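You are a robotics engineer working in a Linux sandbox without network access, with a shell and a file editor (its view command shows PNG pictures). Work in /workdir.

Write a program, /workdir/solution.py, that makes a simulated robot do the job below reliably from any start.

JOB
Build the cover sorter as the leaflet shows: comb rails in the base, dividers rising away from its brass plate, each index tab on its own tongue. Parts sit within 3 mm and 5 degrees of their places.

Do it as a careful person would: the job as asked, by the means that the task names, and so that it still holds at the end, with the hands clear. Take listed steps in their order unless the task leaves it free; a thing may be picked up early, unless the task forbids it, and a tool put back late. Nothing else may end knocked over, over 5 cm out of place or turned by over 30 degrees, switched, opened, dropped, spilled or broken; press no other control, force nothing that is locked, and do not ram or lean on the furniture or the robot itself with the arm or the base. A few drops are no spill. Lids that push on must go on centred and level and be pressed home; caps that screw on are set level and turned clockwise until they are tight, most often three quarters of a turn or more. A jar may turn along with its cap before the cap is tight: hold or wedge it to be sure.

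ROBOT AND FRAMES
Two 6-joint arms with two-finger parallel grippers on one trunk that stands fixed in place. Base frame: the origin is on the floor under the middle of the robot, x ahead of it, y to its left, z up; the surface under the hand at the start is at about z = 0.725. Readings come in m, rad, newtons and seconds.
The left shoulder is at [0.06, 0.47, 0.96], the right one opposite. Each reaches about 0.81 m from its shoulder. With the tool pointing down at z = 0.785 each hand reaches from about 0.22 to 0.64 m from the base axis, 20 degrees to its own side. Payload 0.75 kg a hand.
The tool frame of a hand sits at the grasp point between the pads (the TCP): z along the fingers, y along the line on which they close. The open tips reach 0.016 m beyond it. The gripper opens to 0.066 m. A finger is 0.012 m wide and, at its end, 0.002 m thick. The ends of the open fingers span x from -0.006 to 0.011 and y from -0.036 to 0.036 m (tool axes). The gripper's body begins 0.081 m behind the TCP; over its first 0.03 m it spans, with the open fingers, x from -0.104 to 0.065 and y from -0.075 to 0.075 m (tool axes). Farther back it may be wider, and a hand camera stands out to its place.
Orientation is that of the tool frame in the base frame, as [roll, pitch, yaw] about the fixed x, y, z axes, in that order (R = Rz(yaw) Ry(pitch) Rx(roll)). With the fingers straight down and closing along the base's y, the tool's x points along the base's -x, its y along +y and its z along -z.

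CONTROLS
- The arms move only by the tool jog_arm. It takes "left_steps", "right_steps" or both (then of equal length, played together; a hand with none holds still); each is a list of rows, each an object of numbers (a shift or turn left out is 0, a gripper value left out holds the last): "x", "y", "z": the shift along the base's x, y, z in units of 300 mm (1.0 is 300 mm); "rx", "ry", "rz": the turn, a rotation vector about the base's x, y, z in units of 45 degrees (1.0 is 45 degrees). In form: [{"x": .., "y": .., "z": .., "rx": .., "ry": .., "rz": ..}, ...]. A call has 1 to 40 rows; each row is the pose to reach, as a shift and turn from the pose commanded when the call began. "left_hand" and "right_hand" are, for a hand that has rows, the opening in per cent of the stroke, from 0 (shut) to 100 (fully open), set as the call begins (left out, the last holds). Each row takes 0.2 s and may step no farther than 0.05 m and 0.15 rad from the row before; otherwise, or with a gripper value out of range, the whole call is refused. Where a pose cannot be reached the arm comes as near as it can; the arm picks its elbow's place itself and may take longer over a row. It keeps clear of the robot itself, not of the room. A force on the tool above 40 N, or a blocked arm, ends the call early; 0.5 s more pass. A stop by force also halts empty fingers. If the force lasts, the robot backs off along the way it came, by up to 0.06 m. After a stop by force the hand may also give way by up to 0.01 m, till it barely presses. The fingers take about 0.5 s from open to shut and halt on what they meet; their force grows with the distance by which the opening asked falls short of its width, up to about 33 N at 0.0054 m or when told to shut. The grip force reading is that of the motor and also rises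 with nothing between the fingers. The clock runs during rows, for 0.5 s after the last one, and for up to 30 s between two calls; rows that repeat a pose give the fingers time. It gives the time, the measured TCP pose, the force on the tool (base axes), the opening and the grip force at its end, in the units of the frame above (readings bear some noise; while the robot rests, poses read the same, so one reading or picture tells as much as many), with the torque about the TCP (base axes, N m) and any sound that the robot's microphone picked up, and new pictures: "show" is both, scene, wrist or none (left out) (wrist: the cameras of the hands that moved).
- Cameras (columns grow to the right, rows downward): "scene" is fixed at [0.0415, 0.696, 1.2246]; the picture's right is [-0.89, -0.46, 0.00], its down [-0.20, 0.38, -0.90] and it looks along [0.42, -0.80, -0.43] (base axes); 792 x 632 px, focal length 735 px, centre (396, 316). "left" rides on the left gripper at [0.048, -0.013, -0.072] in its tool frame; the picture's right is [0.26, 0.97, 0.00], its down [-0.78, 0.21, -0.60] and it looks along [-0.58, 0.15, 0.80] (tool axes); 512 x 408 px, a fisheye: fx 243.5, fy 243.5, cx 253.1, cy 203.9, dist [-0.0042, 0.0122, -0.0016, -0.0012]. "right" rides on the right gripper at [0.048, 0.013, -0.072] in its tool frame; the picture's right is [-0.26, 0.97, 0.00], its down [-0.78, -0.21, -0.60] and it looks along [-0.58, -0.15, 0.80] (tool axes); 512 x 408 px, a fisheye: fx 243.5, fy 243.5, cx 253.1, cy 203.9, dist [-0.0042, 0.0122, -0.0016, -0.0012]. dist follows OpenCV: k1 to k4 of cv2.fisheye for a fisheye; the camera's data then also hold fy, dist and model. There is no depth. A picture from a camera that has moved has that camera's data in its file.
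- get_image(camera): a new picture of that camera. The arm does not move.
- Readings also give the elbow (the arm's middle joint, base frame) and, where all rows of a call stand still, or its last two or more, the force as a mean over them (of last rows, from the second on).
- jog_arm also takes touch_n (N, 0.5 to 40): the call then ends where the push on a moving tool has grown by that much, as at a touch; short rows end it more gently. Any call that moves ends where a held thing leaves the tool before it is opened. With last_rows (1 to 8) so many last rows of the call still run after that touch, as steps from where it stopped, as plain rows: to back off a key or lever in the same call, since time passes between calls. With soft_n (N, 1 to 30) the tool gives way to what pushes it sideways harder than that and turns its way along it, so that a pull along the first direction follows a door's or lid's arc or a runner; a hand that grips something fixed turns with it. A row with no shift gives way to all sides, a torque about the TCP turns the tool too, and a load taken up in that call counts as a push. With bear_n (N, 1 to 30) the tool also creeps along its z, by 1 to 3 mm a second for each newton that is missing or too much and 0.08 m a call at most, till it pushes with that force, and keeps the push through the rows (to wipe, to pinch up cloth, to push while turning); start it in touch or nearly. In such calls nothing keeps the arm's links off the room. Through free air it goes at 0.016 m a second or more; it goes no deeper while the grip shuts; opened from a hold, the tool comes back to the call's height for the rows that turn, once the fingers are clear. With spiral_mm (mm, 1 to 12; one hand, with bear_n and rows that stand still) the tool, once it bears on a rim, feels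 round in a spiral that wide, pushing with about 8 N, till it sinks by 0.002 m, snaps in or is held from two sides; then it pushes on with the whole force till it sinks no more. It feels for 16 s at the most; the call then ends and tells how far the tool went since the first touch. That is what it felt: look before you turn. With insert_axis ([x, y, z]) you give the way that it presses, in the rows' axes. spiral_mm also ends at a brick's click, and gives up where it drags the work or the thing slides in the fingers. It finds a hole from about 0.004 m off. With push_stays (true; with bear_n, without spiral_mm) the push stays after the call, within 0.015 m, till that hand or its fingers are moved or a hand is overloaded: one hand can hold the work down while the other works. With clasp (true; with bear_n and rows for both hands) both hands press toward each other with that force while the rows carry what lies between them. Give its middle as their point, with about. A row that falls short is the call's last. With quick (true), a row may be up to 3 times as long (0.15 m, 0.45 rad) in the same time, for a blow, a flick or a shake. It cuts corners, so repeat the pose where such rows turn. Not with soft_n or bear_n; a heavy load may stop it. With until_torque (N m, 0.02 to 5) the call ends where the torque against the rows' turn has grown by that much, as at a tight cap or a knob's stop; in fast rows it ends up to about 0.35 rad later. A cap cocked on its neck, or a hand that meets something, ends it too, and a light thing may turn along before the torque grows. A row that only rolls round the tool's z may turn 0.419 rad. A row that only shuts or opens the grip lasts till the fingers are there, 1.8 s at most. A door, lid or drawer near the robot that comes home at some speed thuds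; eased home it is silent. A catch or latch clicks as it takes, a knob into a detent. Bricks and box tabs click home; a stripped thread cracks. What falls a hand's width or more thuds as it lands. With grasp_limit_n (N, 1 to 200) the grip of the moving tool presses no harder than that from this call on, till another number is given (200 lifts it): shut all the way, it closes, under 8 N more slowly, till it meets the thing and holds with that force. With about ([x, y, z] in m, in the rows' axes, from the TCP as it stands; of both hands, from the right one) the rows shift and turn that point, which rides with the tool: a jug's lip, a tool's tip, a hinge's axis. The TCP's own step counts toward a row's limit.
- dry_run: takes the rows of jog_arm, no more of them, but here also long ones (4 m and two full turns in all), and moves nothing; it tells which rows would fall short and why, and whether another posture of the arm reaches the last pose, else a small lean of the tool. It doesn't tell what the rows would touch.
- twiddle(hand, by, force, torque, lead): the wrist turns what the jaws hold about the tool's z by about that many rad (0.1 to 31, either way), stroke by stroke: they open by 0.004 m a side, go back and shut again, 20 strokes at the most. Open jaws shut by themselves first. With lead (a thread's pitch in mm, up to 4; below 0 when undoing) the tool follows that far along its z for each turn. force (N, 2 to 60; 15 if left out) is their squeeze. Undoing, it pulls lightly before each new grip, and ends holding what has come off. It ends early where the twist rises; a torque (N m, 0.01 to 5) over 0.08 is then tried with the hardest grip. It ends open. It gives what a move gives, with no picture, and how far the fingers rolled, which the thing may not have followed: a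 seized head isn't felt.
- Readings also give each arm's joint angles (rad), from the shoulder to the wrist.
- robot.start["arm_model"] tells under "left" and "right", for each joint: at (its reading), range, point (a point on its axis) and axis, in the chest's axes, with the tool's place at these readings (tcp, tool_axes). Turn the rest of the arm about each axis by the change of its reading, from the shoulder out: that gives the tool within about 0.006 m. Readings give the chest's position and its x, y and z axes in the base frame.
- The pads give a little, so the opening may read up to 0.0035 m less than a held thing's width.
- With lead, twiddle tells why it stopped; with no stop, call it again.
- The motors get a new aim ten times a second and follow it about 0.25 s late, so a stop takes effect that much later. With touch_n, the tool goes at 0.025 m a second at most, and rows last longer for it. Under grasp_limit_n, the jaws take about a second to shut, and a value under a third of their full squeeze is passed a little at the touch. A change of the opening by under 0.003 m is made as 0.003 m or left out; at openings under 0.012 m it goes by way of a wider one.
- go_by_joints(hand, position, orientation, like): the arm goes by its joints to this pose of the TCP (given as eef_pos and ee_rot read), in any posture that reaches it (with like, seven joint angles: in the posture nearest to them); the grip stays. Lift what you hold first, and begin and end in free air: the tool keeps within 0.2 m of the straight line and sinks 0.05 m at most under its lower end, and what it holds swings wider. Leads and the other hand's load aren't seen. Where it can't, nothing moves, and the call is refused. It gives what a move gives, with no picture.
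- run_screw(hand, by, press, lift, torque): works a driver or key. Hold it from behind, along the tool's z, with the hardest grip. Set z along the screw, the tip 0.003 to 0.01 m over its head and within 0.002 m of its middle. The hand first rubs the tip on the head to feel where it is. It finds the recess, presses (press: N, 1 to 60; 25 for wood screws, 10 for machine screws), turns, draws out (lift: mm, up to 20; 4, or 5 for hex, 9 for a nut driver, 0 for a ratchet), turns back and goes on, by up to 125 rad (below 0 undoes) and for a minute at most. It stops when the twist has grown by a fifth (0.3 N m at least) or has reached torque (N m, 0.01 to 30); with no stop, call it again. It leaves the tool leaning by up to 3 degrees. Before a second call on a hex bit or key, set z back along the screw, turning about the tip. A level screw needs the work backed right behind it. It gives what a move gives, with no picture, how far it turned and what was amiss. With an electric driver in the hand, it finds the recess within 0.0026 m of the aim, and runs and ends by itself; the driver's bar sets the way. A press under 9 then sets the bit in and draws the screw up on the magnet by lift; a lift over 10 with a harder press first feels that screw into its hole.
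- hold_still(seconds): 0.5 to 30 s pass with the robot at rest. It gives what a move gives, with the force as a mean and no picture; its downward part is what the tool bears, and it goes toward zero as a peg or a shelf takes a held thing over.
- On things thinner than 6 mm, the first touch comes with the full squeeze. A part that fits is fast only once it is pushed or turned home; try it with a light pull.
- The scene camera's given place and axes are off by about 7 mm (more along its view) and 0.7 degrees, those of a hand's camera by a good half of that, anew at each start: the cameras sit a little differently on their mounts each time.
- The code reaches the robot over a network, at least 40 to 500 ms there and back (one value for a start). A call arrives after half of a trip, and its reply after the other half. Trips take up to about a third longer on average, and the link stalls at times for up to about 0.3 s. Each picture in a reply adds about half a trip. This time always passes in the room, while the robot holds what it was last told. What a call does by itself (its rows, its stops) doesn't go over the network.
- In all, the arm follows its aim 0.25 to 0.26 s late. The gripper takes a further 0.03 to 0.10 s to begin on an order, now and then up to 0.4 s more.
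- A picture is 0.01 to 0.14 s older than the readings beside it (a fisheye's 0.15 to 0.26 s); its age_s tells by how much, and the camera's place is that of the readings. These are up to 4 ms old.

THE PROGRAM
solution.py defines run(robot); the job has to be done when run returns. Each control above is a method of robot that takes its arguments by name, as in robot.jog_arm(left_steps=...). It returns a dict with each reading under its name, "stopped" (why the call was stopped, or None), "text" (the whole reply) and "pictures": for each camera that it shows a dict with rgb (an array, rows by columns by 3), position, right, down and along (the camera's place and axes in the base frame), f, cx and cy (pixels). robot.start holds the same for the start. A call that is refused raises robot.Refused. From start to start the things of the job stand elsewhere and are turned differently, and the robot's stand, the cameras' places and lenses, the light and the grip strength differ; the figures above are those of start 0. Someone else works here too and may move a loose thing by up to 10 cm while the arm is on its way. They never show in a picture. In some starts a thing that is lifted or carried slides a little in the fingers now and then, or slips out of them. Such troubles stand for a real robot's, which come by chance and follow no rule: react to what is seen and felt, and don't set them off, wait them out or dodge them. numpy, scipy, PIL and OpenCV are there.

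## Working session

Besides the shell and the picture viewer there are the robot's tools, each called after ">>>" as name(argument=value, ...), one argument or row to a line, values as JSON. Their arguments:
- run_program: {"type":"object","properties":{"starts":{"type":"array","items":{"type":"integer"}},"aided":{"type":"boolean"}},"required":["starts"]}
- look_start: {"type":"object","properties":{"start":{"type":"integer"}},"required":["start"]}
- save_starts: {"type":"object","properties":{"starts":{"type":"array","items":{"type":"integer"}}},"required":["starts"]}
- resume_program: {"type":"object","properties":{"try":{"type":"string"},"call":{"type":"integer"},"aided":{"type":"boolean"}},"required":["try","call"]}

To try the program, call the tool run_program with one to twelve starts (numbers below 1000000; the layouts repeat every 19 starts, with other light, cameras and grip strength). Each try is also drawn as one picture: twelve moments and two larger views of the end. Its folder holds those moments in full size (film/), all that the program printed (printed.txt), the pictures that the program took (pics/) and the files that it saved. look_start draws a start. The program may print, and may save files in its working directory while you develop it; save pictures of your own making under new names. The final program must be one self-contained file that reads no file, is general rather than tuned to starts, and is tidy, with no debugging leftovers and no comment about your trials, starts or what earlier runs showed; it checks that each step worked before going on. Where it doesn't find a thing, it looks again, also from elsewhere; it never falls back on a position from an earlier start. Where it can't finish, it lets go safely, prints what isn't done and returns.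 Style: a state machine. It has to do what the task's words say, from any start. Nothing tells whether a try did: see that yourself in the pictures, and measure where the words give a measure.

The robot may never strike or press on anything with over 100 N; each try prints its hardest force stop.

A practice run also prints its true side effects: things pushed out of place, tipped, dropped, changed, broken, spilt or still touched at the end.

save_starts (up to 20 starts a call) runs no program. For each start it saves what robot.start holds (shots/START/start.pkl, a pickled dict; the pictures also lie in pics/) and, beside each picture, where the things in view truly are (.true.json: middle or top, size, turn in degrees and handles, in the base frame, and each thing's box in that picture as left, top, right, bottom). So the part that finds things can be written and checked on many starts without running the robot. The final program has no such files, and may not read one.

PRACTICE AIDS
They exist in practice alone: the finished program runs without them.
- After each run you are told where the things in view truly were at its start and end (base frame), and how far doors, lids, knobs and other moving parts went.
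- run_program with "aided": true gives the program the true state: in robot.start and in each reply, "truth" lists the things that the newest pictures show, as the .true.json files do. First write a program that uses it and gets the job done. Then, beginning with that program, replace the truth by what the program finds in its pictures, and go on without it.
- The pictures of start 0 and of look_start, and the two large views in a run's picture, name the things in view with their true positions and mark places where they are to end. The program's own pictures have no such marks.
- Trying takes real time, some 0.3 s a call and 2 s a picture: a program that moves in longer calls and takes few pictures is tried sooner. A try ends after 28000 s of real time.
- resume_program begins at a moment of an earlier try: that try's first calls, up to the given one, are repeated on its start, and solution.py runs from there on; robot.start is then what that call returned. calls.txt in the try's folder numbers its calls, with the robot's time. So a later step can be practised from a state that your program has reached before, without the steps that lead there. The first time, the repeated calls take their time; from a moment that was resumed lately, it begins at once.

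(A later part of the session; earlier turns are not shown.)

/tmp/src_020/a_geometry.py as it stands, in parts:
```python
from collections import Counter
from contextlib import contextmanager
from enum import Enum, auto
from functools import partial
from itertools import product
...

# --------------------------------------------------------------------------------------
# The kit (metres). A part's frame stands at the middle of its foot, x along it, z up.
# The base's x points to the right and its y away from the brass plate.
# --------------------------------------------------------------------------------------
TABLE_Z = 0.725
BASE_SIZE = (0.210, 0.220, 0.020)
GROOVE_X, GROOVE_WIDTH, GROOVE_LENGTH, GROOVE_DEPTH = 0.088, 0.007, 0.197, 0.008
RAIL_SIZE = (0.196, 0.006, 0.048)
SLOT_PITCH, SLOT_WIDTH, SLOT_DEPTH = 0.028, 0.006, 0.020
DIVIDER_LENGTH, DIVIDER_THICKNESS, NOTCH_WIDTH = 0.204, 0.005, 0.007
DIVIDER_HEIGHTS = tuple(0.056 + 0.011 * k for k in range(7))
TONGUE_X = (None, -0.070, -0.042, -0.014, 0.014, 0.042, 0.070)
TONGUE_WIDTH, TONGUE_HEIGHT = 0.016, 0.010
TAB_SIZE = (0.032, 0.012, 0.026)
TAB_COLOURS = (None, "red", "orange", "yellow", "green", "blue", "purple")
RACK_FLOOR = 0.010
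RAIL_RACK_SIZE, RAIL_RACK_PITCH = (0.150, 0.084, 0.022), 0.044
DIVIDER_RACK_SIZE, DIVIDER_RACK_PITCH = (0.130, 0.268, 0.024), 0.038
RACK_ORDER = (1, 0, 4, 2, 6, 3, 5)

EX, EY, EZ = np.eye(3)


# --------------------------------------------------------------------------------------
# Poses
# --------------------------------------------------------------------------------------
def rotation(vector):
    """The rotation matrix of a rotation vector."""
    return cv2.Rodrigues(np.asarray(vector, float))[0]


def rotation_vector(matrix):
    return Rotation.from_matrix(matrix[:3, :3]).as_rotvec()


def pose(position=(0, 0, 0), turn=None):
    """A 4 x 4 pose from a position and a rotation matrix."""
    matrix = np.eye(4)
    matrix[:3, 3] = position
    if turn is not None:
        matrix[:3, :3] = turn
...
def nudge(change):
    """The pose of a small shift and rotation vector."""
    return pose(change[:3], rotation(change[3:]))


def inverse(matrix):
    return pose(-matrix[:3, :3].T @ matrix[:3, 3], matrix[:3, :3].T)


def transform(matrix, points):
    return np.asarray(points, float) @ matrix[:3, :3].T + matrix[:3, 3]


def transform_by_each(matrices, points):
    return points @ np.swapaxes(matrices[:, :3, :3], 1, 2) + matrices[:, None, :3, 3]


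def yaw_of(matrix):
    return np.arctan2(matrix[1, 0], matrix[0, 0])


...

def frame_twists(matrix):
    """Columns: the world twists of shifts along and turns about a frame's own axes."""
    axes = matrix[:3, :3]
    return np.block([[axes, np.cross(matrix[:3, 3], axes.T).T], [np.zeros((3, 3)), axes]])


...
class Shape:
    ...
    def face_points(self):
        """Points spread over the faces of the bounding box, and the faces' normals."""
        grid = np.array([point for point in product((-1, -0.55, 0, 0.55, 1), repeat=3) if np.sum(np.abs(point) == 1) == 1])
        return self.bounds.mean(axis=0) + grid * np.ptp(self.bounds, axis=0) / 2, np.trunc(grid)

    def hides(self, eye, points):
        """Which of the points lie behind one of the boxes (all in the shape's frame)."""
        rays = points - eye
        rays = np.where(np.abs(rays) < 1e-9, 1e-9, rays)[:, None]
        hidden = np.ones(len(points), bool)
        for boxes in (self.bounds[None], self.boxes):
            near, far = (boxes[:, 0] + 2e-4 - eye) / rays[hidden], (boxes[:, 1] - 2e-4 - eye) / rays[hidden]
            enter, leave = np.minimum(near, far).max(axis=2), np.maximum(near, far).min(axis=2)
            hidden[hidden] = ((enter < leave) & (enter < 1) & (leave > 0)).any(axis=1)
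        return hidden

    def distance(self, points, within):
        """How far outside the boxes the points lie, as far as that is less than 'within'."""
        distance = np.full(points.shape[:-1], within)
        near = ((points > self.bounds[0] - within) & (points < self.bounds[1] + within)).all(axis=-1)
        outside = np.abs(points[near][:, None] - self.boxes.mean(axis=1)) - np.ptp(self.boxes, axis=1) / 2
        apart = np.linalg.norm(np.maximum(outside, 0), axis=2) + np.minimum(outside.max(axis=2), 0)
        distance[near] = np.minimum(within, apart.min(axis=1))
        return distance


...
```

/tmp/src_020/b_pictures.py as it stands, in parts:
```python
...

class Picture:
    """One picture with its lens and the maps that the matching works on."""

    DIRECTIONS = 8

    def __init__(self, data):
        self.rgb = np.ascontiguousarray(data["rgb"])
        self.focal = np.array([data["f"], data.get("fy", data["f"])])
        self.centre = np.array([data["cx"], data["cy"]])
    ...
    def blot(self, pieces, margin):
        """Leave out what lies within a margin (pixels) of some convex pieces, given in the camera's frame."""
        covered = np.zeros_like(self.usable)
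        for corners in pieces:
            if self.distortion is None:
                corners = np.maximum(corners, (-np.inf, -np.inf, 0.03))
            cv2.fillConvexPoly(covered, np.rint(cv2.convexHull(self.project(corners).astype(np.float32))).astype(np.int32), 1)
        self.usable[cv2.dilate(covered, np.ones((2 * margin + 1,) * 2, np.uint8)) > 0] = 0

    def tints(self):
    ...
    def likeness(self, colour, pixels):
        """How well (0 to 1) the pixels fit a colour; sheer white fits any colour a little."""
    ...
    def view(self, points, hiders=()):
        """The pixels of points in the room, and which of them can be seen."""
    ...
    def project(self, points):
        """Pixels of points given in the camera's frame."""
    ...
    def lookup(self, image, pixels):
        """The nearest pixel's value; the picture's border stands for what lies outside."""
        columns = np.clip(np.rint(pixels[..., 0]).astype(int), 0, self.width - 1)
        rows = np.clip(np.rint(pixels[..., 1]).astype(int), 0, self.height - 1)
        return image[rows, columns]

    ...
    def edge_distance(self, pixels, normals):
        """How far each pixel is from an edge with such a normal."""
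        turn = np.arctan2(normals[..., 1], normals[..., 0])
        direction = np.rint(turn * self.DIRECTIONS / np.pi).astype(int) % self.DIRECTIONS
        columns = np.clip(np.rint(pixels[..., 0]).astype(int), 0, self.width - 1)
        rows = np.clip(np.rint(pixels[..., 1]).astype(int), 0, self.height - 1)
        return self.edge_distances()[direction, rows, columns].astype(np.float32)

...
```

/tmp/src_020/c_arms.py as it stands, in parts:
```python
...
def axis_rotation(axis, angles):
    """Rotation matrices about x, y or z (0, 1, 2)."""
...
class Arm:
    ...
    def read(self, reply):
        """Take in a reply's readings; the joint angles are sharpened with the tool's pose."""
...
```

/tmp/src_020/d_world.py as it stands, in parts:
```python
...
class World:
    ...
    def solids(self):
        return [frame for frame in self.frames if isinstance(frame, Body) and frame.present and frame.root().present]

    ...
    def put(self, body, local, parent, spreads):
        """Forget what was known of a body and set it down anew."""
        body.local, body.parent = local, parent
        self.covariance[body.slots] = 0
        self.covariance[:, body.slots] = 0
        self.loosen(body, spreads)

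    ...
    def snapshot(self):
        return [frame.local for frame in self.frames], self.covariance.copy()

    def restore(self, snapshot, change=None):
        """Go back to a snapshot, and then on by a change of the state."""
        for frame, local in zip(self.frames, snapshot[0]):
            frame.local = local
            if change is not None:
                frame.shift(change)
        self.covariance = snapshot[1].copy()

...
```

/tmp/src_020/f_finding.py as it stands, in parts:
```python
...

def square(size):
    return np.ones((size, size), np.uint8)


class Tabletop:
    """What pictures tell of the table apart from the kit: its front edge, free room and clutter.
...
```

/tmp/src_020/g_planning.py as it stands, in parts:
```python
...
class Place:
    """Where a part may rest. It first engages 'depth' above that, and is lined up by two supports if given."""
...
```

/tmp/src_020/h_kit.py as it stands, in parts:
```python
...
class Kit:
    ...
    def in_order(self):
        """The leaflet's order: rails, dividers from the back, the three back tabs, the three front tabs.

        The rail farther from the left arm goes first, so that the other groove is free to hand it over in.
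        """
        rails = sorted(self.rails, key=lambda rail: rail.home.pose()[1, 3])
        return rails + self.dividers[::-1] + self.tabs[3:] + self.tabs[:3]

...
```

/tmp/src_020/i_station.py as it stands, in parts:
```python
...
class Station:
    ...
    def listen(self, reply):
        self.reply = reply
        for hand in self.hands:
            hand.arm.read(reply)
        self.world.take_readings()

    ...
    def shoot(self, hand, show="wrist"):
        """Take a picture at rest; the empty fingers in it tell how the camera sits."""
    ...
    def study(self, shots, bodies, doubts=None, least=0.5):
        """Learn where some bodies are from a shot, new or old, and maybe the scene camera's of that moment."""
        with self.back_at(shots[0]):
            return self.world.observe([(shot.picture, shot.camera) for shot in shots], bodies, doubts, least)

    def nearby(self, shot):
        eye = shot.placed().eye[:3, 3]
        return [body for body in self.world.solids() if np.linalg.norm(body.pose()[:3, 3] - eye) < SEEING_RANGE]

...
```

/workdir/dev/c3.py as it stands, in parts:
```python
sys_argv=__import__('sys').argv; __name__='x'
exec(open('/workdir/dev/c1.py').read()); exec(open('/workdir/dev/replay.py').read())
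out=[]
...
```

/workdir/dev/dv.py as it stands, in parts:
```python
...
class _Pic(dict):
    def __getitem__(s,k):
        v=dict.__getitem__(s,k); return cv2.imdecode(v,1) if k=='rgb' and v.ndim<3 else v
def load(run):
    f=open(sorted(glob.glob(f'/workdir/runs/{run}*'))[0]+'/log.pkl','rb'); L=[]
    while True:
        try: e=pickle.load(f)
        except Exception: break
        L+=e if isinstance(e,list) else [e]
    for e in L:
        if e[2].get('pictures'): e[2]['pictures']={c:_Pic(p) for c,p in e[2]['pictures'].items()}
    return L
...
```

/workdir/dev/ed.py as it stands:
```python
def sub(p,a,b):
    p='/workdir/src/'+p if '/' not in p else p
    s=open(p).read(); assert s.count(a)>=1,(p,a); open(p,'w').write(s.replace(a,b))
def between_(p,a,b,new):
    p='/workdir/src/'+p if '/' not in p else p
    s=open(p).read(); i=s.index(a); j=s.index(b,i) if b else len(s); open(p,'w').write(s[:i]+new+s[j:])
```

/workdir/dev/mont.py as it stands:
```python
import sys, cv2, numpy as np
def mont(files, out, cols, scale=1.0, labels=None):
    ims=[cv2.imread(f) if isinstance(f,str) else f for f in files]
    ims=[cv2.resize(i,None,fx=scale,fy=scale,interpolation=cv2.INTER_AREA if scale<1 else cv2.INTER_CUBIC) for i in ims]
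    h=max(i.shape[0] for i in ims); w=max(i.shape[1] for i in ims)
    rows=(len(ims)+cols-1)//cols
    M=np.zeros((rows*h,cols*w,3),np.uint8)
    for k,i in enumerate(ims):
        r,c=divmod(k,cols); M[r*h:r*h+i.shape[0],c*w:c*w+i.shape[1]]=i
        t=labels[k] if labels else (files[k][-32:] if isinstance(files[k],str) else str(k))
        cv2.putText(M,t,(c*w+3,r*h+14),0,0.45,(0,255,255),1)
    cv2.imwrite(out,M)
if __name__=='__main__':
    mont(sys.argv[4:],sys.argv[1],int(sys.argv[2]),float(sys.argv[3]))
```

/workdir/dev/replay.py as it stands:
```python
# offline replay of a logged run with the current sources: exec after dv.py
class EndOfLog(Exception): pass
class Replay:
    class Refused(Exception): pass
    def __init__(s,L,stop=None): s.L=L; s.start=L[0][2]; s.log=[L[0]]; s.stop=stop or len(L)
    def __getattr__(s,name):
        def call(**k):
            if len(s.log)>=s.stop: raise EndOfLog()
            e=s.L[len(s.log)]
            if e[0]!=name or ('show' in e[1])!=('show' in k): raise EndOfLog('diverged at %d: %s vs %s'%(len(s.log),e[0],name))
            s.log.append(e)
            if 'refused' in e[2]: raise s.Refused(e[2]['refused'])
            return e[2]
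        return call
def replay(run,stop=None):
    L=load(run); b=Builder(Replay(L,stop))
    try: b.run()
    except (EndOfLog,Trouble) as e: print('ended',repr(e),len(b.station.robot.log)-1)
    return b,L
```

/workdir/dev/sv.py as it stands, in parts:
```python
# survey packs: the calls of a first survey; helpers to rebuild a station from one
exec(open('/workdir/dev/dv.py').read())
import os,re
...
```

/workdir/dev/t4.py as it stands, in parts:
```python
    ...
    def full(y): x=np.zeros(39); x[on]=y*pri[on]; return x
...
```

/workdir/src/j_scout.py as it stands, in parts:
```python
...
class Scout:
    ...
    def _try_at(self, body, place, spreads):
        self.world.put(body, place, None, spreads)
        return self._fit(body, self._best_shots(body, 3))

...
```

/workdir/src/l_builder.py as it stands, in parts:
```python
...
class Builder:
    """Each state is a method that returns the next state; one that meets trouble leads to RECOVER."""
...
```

View /tmp/a.png

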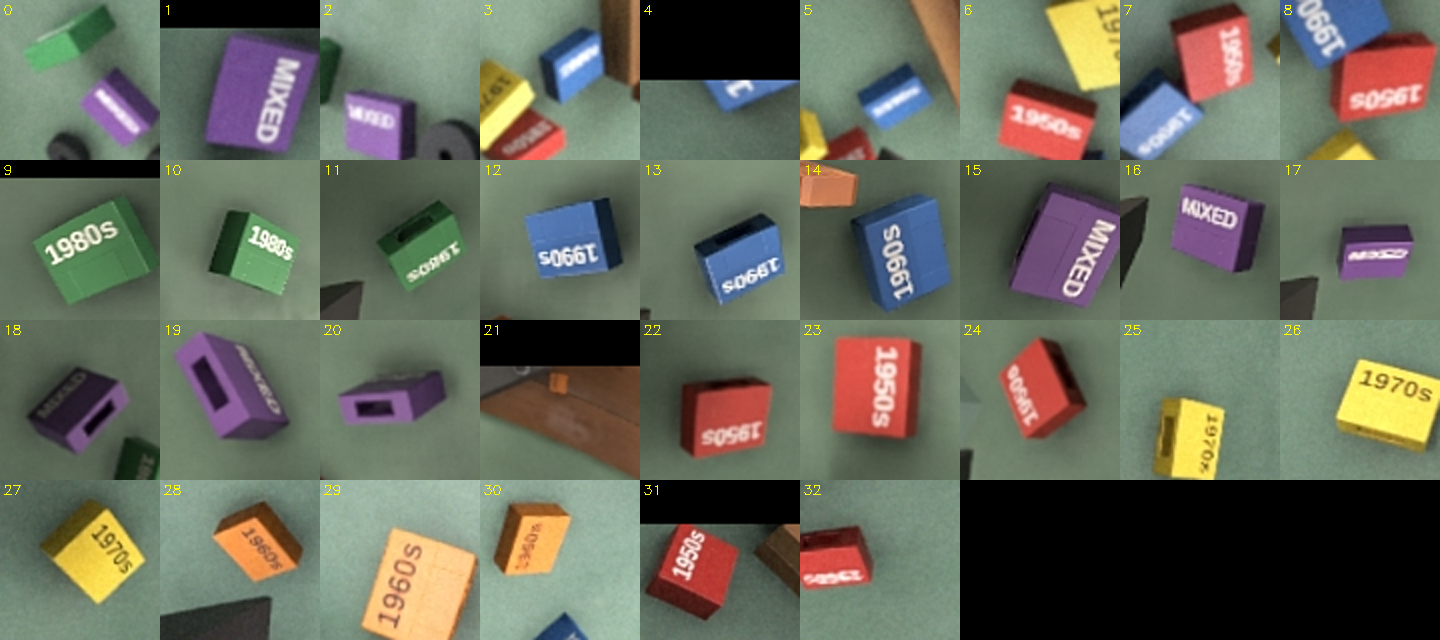

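```bash
cd /workdir && export OMP_NUM_THREADS=1; mkdir -p cases; cat > dev/mkcases.py <<'E'
exec(open('/workdir/dev/dv.py').read()); exec(open('/workdir/dev/e11.py').read()); exec(open('/workdir/dev/replay.py').read())
import os; os.chdir('/tmp')
def plain(r):
    r=dict(r)
    if r.get('pictures'): r['pictures']={c:{k:dict.__getitem__(p,k) for k in p} for c,p in r['pictures'].items()}
    return r
_l=Builder.lift
def lift(s):
    start=s.part.body.pose(); r=_l(s); w=s.world; L=s.station.robot.L; d=DROPS[-1]
    ix=lambda f:None if f is None else w.frames.index(f)
    C.append(dict(part=ix(s.part.body),name=d[0],bad=d[1],drop=d[4],start=start,replies=[plain(L[c][2]) for c in d[3]],snap=w.snapshot(),
        parents=[ix(getattr(f,'parent',None)) for f in w.frames],present=[getattr(f,'present',False) for f in w.frames],heights=s.planner.tabletop.__dict__)); return r
Builder.lift=lift
for run in sys.argv[1:]:
    C=[]; b,L=replay(run); pickle.dump((plain(L[0][2]),C),open(f'/workdir/cases/{run}.pkl','wb')); print(run,len(C))
E
python dev/mkcases.py 021_start33 021_start35 021_start36 & python dev/mkcases.py 021_start53 021_start56; wait; ls -la cases
```

```text
total 8
drwxr-xr-x  2 agent agent 4096 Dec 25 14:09 .
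drwxr-xr-x 10 agent agent 4096 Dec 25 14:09 ..Traceback (most recent call last):
  File "/workdir/dev/mkcases.py", line 15, in <module>
    C=[]; b,L=replay(run); pickle.dump((plain(L[0][2]),C),open(f'/workdir/cases/{run}.pkl','wb')); print(run,len(C))
              ~~~~~~^^^^^
  File "<string>", line 17, in replay
  File "/workdir/src/l_builder.py", line 43, in run
    state = getattr(self, state.name.lower())()
  File "/workdir/dev/mkcases.py", line 9, in lift
    start=s.part.body.pose(); r=_l(s); w=s.world; L=s.station.robot.L; d=DROPS[-1]
                                ~~^^^
  File "<string>", line 35, in _lift
NameError: name '_mm' is not defined
Traceback (most recent call last):
  File "/workdir/dev/mkcases.py", line 15, in <module>
    C=[]; b,L=replay(run); pickle.dump((plain(L[0][2]),C),open(f'/workdir/cases/{run}.pkl','wb')); print(run,len(C))
              ~~~~~~^^^^^
  File "<string>", line 17, in replay
  File "/workdir/src/l_builder.py", line 43, in run
    state = getattr(self, state.name.lower())()
  File "/workdir/dev/mkcases.py", line 9, in lift
    start=s.part.body.pose(); r=_l(s); w=s.world; L=s.station.robot.L; d=DROPS[-1]
                                ~~^^^
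  File "<string>", line 35, in _lift
NameError: name '_mm' is not defined
```

```bash
cd /workdir && export OMP_NUM_THREADS=1; sed -i 's/^import os; os.chdir/_mm=str; import os; os.chdir/' dev/mkcases.py; python dev/mkcases.py 021_start33 021_start35 021_start36 & python dev/mkcases.py 021_start53 021_start56; wait; ls -la cases; cp -r src /tmp/src_021
```

```text
021_start53 12
approach: the left arm was stopped (out of reach)
021_start56 11
021_start33 12
021_start35 12
021_start36 12
total 213176
drwxr-xr-x  2 agent agent     4096 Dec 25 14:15 .
drwxr-xr-x 10 agent agent     4096 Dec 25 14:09 ..
-rw-r--r--  1 agent agent 45605651 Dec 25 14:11 021_start33.pkl
-rw-r--r--  1 agent agent 43881187 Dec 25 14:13 021_start35.pkl
-rw-r--r--  1 agent agent 43735072 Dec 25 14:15 021_start36.pkl
-rw-r--r--  1 agent agent 46259911 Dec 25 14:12 021_start53.pkl
-rw-r--r--  1 agent agent 38781013 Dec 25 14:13 021_start56.pkl
```

```bash
cd /workdir && export OMP_NUM_THREADS=1; python - <<'E'
exec(open('/workdir/dev/ed.py').read())
# ---------------- geometry
sub('a_geometry.py','from contextlib import contextmanager\n','from contextlib import contextmanager\nfrom copy import copy\n')
sub('a_geometry.py','''def frame_twists(matrix):''','''def in_own_axes(matrix, spreads):
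    """The spreads of shifts and turns, given in a frame's parent's axes, roughly in its own."""
    return np.sqrt(np.square(np.reshape(spreads, (2, 3))) @ matrix[:3, :3] ** 2).ravel()


def frame_twists(matrix):''')
between_('a_geometry.py','    def hides(self','    def distance(self','''    def corners(self):
        return np.array(list(product(*self.bounds.T)))

    def depth(self, eye, rays, limit=np.inf):
        """After how many of their lengths some rays from an eye meet the boxes (all in the shape's frame)."""
        rays, depth = np.where(np.abs(rays) < 1e-9, 1e-9, rays)[:, None], np.zeros(len(rays))
        for boxes in (self.bounds[None], self.boxes):
            met = depth < limit
            near, far = (boxes[:, 0] + 2e-4 - eye) / rays[met], (boxes[:, 1] - 2e-4 - eye) / rays[met]
            enter, leave = np.minimum(near, far).max(axis=2), np.maximum(near, far).min(axis=2)
            depth[met] = np.where((enter < leave) & (leave > 0), enter, np.inf).min(axis=1)
        return depth

    def hides(self, eye, points):
        return self.depth(eye, points - eye, 1) < 1

''')
sub('b_pictures.py','''        self.usable[cv2.dilate(covered, np.ones((2 * margin + 1,) * 2, np.uint8)) > 0] = 0
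''','''        self.leave_out(covered, margin)

    def leave_out(self, covered, margin):
        self.usable, self._distances = self.usable * (1 - cv2.dilate(covered, square(2 * margin + 1))), None
''')
sub('b_pictures.py','''class Picture:''','''def square(size):
    return np.ones((size, size), np.uint8)


class Picture:''')
sub('f_finding.py','''def square(size):
    return np.ones((size, size), np.uint8)


''','')
s=open('src/f_finding.py').read()
s+='''

# --------------------------------------------------------------------------------------
# Finding a part that has fallen: many poses are tried on what the known things leave unexplained
# --------------------------------------------------------------------------------------
LEVELS = TABLE_Z + np.array((0, BASE_SIZE[2], RAIL_RACK_SIZE[2], DIVIDER_RACK_SIZE[2]))


class Remainder:
    """A picture without the edges of the known things, with how far off those things are."""

    def __init__(self, picture, known, colour):
        self.picture, self.usable = copy(picture), picture.usable
        pixels = np.dstack(np.meshgrid(np.arange(picture.width), np.arange(picture.height)))
        rays, explained = picture.rays(pixels.reshape(-1, 2)), np.zeros_like(picture.usable)
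        self.colour, self.depth = picture.likeness(colour, pixels), np.full(explained.shape, np.inf)
        for body in known:
            eye = inverse(body.pose()) @ picture.eye
            self.depth = np.minimum(self.depth, body.shape.depth(eye[:3, 3], rays @ eye[:3, :3].T).reshape(explained.shape))
            on_edges, seen = picture.view(transform(body.pose(), body.shape.points), known)
            explained[tuple(np.rint(on_edges[seen]).astype(int).T[::-1])] = 1
        self.picture.leave_out(explained, 1)

    def _view(self, seen_from, points, *normals):
        """For each pose, the pixels of a shape's points, and how squarely their faces are seen."""
        placed = transform_by_each(seen_from, points)
        pixels, distances = self.picture.project(placed), np.linalg.norm(placed, axis=2)
        facing = np.max([-(placed * (normal @ np.swapaxes(seen_from[:, :3, :3], 1, 2))).sum(axis=2) for normal in normals], axis=0)
        in_front = (distances < self.picture.lookup(self.depth, pixels) + 0.004) & (self.picture.lookup(self.usable, pixels) > 0)
        return pixels, in_front * np.maximum(facing, 0) / distances

    def support(self, shape, poses, blur):
        """How much of a shape's edges and colour the picture bears out at each pose, less what it does not."""
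        seen_from, some = inverse(self.picture.eye) @ poses, shape.strides >= np.ptp(shape.points[:, 0]) / 14
        pixels, seen = self._view(seen_from, shape.points[some], shape.normals_a[some], shape.normals_b[some])
        further = self.picture.project(transform_by_each(seen_from, shape.points[some] + 0.001 * shape.directions[some]))
        fit = np.exp(-0.5 * (self.picture.edge_distance(pixels, (further - pixels)[..., ::-1] * (-1, 1)) / blur) ** 2)
        edges = ((fit - 0.4) * (seen > 0) * self.picture.lookup(self.picture.usable, pixels)).mean(axis=1)
        points, normals = shape.face_points()
        areas = np.abs(normals) @ (1 / np.ptp(shape.bounds, axis=0))
        pixels, seen = self._view(seen_from, points, normals)
        return edges + 0.5 * ((self.picture.lookup(self.colour, pixels) - 0.4) * seen) @ areas / areas.sum()


def tumbled(shape, pivot, point, shifts, yaws, rolls, levels):
    """Poses of a shape that is rolled about its length and turned, with a pivot near a point, and rests on a level."""
    poses = np.tile(np.eye(4), (len(yaws), 1, 1))
    poses[:, :3, :3] = axis_rotation(2, yaws) @ axis_rotation(0, rolls)
    poses[:, :3, 3] = point + (axis_rotation(2, yaws) @ shifts[..., None])[..., 0] - poses[:, :3, :3] @ pivot
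    poses[:, 2, 3] += levels - transform_by_each(poses, shape.corners())[..., 2].min(axis=1)
    return poses


def likeliest_poses(shape, poses, remainders, known, random):
    """From many guesses, the few poses that fit best, clear of the table and the known things."""
    middle, sizes = shape.bounds.mean(axis=0), np.ptp(shape.bounds, axis=0)
    levers = np.r_[np.ones(3), np.sqrt(sizes @ sizes - sizes ** 2) / 2]
    outline = shape.points[shape.strides >= sizes[0] / 14]
    for blur in 7 * 0.8 ** np.arange(10):
        scores = np.mean([remainder.support(shape, poses, blur) for remainder in remainders], axis=0)
        placed = transform_by_each(poses, outline)
        gaps = np.min([placed[..., 2] - TABLE_Z] + [body.shape.distance(transform(inverse(body.pose()), placed), 0.002)
                                                    for body in known], axis=0)
        poses = poses[np.argsort(-scores + 0.5 * (gaps < -0.001).mean(axis=1))]
        reach, best = transform_by_each(poses[:600], shape.corners()), []
        for k in range(len(reach)):
            if len(best) < 80 and (np.abs(reach[best] - reach[k]).max(axis=(1, 2)) > 0.0012 * blur).all():
                best.append(k)
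        poses = poses[best]
        steps = random.standard_normal((len(poses) * 20, 6)) * 0.0006 * blur / levers
        poses = np.r_[poses, np.repeat(poses, 20, axis=0) @ pose(middle) @ np.array([nudge(step) for step in steps]) @ pose(-middle)]
    return poses[:3]


def settled(shape, place):
    """A pose with the lowest face flat on the nearest level."""
    up = place[2, :3]
    normal = place[:3, np.abs(up).argmax()] * np.sign(up[np.abs(up).argmax()])
    middle = pose(transform(place, shape.bounds.mean(axis=0)))
    place = middle @ pose(turn=Rotation.align_vectors([EZ], [normal])[0].as_matrix()) @ inverse(middle) @ place
    gaps = LEVELS - transform(place, shape.corners())[:, 2].min()
    return pose(EZ * gaps[np.abs(gaps).argmin()]) @ place
'''
open('src/f_finding.py','w').write(s)
E
cat > dev/t27.py <<'E'
exec(open('/workdir/dev/dv.py').read())
class Fake:
    def __init__(s,start): s.start=start
def pics(r):
    r=dict(r); r['pictures']={c:_Pic(p) for c,p in r['pictures'].items()}; return r
def case(start,c):
    st=Station(Fake(pics(start))); kit=Kit(st.world); sc=Scout(st,kit); w=st.world
    st.listen(c['replies'][-1])
    for f,p,pr in zip(w.frames,c['parents'],c['present']):
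        if isinstance(f,Body): f.parent=None if p is None else w.frames[p]; f.present=pr
    w.restore(c['snap']); st.planner.tabletop=type('T',(),c['heights'])()
    part=[p for p in kit.in_order() if p.body is w.frames[c['part']]][0]
    for p in kit.in_order():
        if not p.body.present: p.place=None
        elif p.colour: p.place=Place(None,p.body.pose())
    for r in c['replies']:
        r=pics(r); st.listen(r); hand=w.hands[[k for k in r['pictures'] if k!='scene'][0]]; hand.drive.in_step=True; hand.drive.send=lambda *a,**k:None
        sc.shots.append(st.shoot(hand)); st.study([sc.shots[-1]],st.nearby(sc.shots[-1]))
    key='rail' if 'rail' in c['name'] else c['name'].split()[0]
    T=[t for r in c['replies'] for t in r['truth'] if key in t['name'] and abs(t['size'][2]-np.ptp(part.body.shape.bounds[:,2]))<.003]
    return st,kit,sc,part,T
E
cat > /tmp/r.py <<'E'
exec(open('/workdir/dev/t27.py').read())
for run in sys.argv[1:]:
    start,C=pickle.load(open(f'/workdir/cases/{run}.pkl','rb')); found={}
    for c in C:
        if 'tab' in c['name'] and not c['bad']: continue
        st,kit,sc,part,T=case(start,c); w=st.world; body=part.body; shape=body.shape; rnd=w.random
        if not T: continue
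        for k,P in found.items(): w.put(w.frames[k],P,None,np.full(6,.001)); w.frames[k].present=True
        t0=time.time(); n=6000; known=w.solids(); colour=part.colour or ('cherry' if 'rail' in c['name'] else 'plywood')
        R=[Remainder(sh.placed(),known,colour) for sh in sc.shots]; t1=time.time()
        if part.colour: G=tumbled(shape,shape.bounds.mean(0),T[0]['centre']+rnd.normal(size=3)*.008,rnd.normal(size=(n,3))*.012,rnd.uniform(0,np.pi,n),rnd.integers(0,2,n)*np.pi/2,rnd.choice(LEVELS[:2],n,p=(.8,.2)))
        else: G=tumbled(shape,np.zeros(3),c['drop'][:3,3],rnd.standard_t(3,(n,3))*(.005,.018,0),yaw_of(c['drop'])+.05*rnd.standard_t(2,n),rnd.uniform(-2,2,n),rnd.choice(LEVELS[::2],n))
        P=likeliest_poses(shape,G,R,known,rnd); t2=time.time(); out=[]; body.present=True; snap=w.snapshot(); best=(0,None)
        for p in P:
            f=sc._try_at(body,p,(.002,.002,.002,.03,.03,.03) if part.colour else (.002,.002,.002,.03,.015,.015)); q=body.pose(); m=transform(q,shape.bounds.mean(0)); t=min(T,key=lambda t:np.linalg.norm(t['centre']-m))
            out.append('%.2f e%.0f t%.0f/%d'%(f,1000*np.linalg.norm(t['centre']-m),np.degrees(np.arccos(q[2,2])),t['tilt'])); w.restore(snap); best=max(best,(f,q),key=lambda x:x[0])
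        if best[0]>.6: found[c['part']]=best[1]
        print(run[-2:],c['name'],c['bad'],'%.1f %.1fs'%(t1-t0,t2-t1),' | '.join(out),flush=True)
E
python /tmp/r.py 021_start33 021_start36 > /tmp/o0 2>&1 & python /tmp/r.py 021_start35 021_start56 > /tmp/o1 2>&1; wait; cat /tmp/o0 /tmp/o1
```

```text
33 purple tab 1 2.0 5.1s 0.88 e4 t90/90 | 0.89 e4 t91/90 | 0.89 e4 t90/90
33 blue tab 1 1.8 3.3s 0.93 e3 t91/90 | 0.91 e3 t91/90 | 0.90 e4 t90/90
33 red tab 1 1.9 3.2s 0.91 e3 t90/90 | 0.91 e4 t89/90 | 0.89 e3 t90/90
33 comb rail 0 1.8 3.6s 0.71 e7 t1/0 | 0.61 e10 t2/0 | 0.60 e10 t8/0
33 comb rail 1 2.0 3.8s 0.88 e4 t109/109 | 0.88 e4 t109/109 | 0.88 e4 t109/109
33 divider 7 0 2.0 4.1s 0.60 e16 t2/0 | 0.68 e10 t1/0 | 0.67 e10 t0/0
33 divider 6 0 2.0 4.1s 0.93 e6 t0/0 | 0.92 e6 t0/0 | 0.93 e6 t0/0
33 divider 2 1 2.2 4.1s 0.90 e5 t110/110 | 0.90 e4 t110/110 | 0.92 e5 t110/110
33 divider 5 1 2.1 4.3s 0.93 e5 t27/27 | 0.93 e5 t27/27 | 0.93 e5 t27/27
36 green tab 1 2.0 3.4s 0.91 e3 t89/90 | 0.91 e3 t90/90 | 0.90 e3 t90/90
36 blue tab 1 3.8 5.3s 0.94 e2 t89/90 | 0.95 e2 t90/90 | 0.94 e2 t90/90
36 purple tab 1 3.7 6.3s 0.90 e2 t90/90 | 0.90 e2 t91/90 | 0.89 e2 t91/90
36 comb rail 0 4.2 6.6s 0.55 e10 t1/0 | 0.85 e4 t0/0 | 0.80 e5 t1/0
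36 comb rail 1 2.9 3.8s 0.90 e2 t90/90 | 0.90 e2 t90/90 | 0.90 e2 t90/90
36 divider 7 0 2.1 5.0s 0.53 e16 t12/0 | 0.48 e15 t12/0 | 0.53 e15 t12/0
36 divider 6 0 3.6 5.0s 0.62 e14 t0/0 | 0.61 e14 t0/0 | 0.61 e14 t0/0
36 divider 2 1 2.1 5.2s 0.85 e1 t40/40 | 0.85 e1 t40/40 | 0.85 e1 t40/40
36 divider 5 1 1.2 2.5s 0.87 e1 t29/29 | 0.86 e1 t29/29 | 0.86 e1 t29/29
35 purple tab 1 2.4 3.3s 0.89 e5 t1/0 | 0.88 e5 t1/0 | 0.88 e5 t0/0
35 green tab 1 2.0 3.1s 0.87 e9 t91/90 | 0.88 e9 t91/90 | 0.88 e9 t90/90
35 yellow tab 1 2.0 3.1s 0.86 e7 t92/90 | 0.89 e7 t90/90 | 0.89 e7 t91/90
35 comb rail 0 1.9 4.5s 0.53 e16 t32/0 | 0.42 e19 t19/0 | 0.42 e23 t8/0
35 comb rail 1 1.6 3.3s 0.52 e22 t77/0 | 0.46 e21 t77/0 | 0.46 e21 t78/0
35 divider 7 0 1.7 3.9s 0.82 e10 t24/25 | 0.82 e10 t25/25 | 0.82 e9 t24/25
35 divider 6 0 1.6 3.8s 0.54 e25 t4/0 | 0.60 e28 t6/0 | 0.57 e28 t6/0
35 divider 2 1 1.8 3.6s 0.74 e8 t0/0 | 0.75 e8 t0/0 | 0.74 e8 t0/0
35 divider 5 1 1.8 4.0s 0.94 e9 t58/58 | 0.94 e9 t58/58 | 0.94 e9 t58/58
56 yellow tab 1 2.0 3.3s 0.96 e10 t88/90 | 0.95 e10 t88/90 | 0.96 e11 t89/90
56 orange tab 1 3.5 5.1s 0.91 e10 t90/90 | 0.91 e10 t90/90 | 0.90 e10 t91/90
56 red tab 1 4.2 7.1s 0.65 e11 t89/90 | 0.87 e10 t89/90 | 0.66 e11 t89/90
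56 comb rail 0 4.9 9.1s 0.87 e8 t90/90 | 0.87 e8 t90/90 | 0.87 e8 t90/90
56 comb rail 1 4.4 5.0s 0.91 e11 t111/111 | 0.92 e11 t111/111 | 0.92 e11 t111/111
56 divider 7 0 2.5 7.3s 0.54 e16 t1/0 | 0.54 e17 t0/0 | 0.54 e17 t0/0
56 divider 6 0 2.2 6.5s 0.63 e10 t11/0 | 0.63 e10 t11/0 | 0.65 e10 t11/0
56 divider 2 1 2.0 2.4s 0.77 e3 t0/0 | 0.84 e3 t0/0 | 0.82 e3 t0/0
56 divider 5 1 1.3 2.5s 0.89 e4 t28/28 | 0.90 e4 t28/28 | 0.89 e4 t28/28
```

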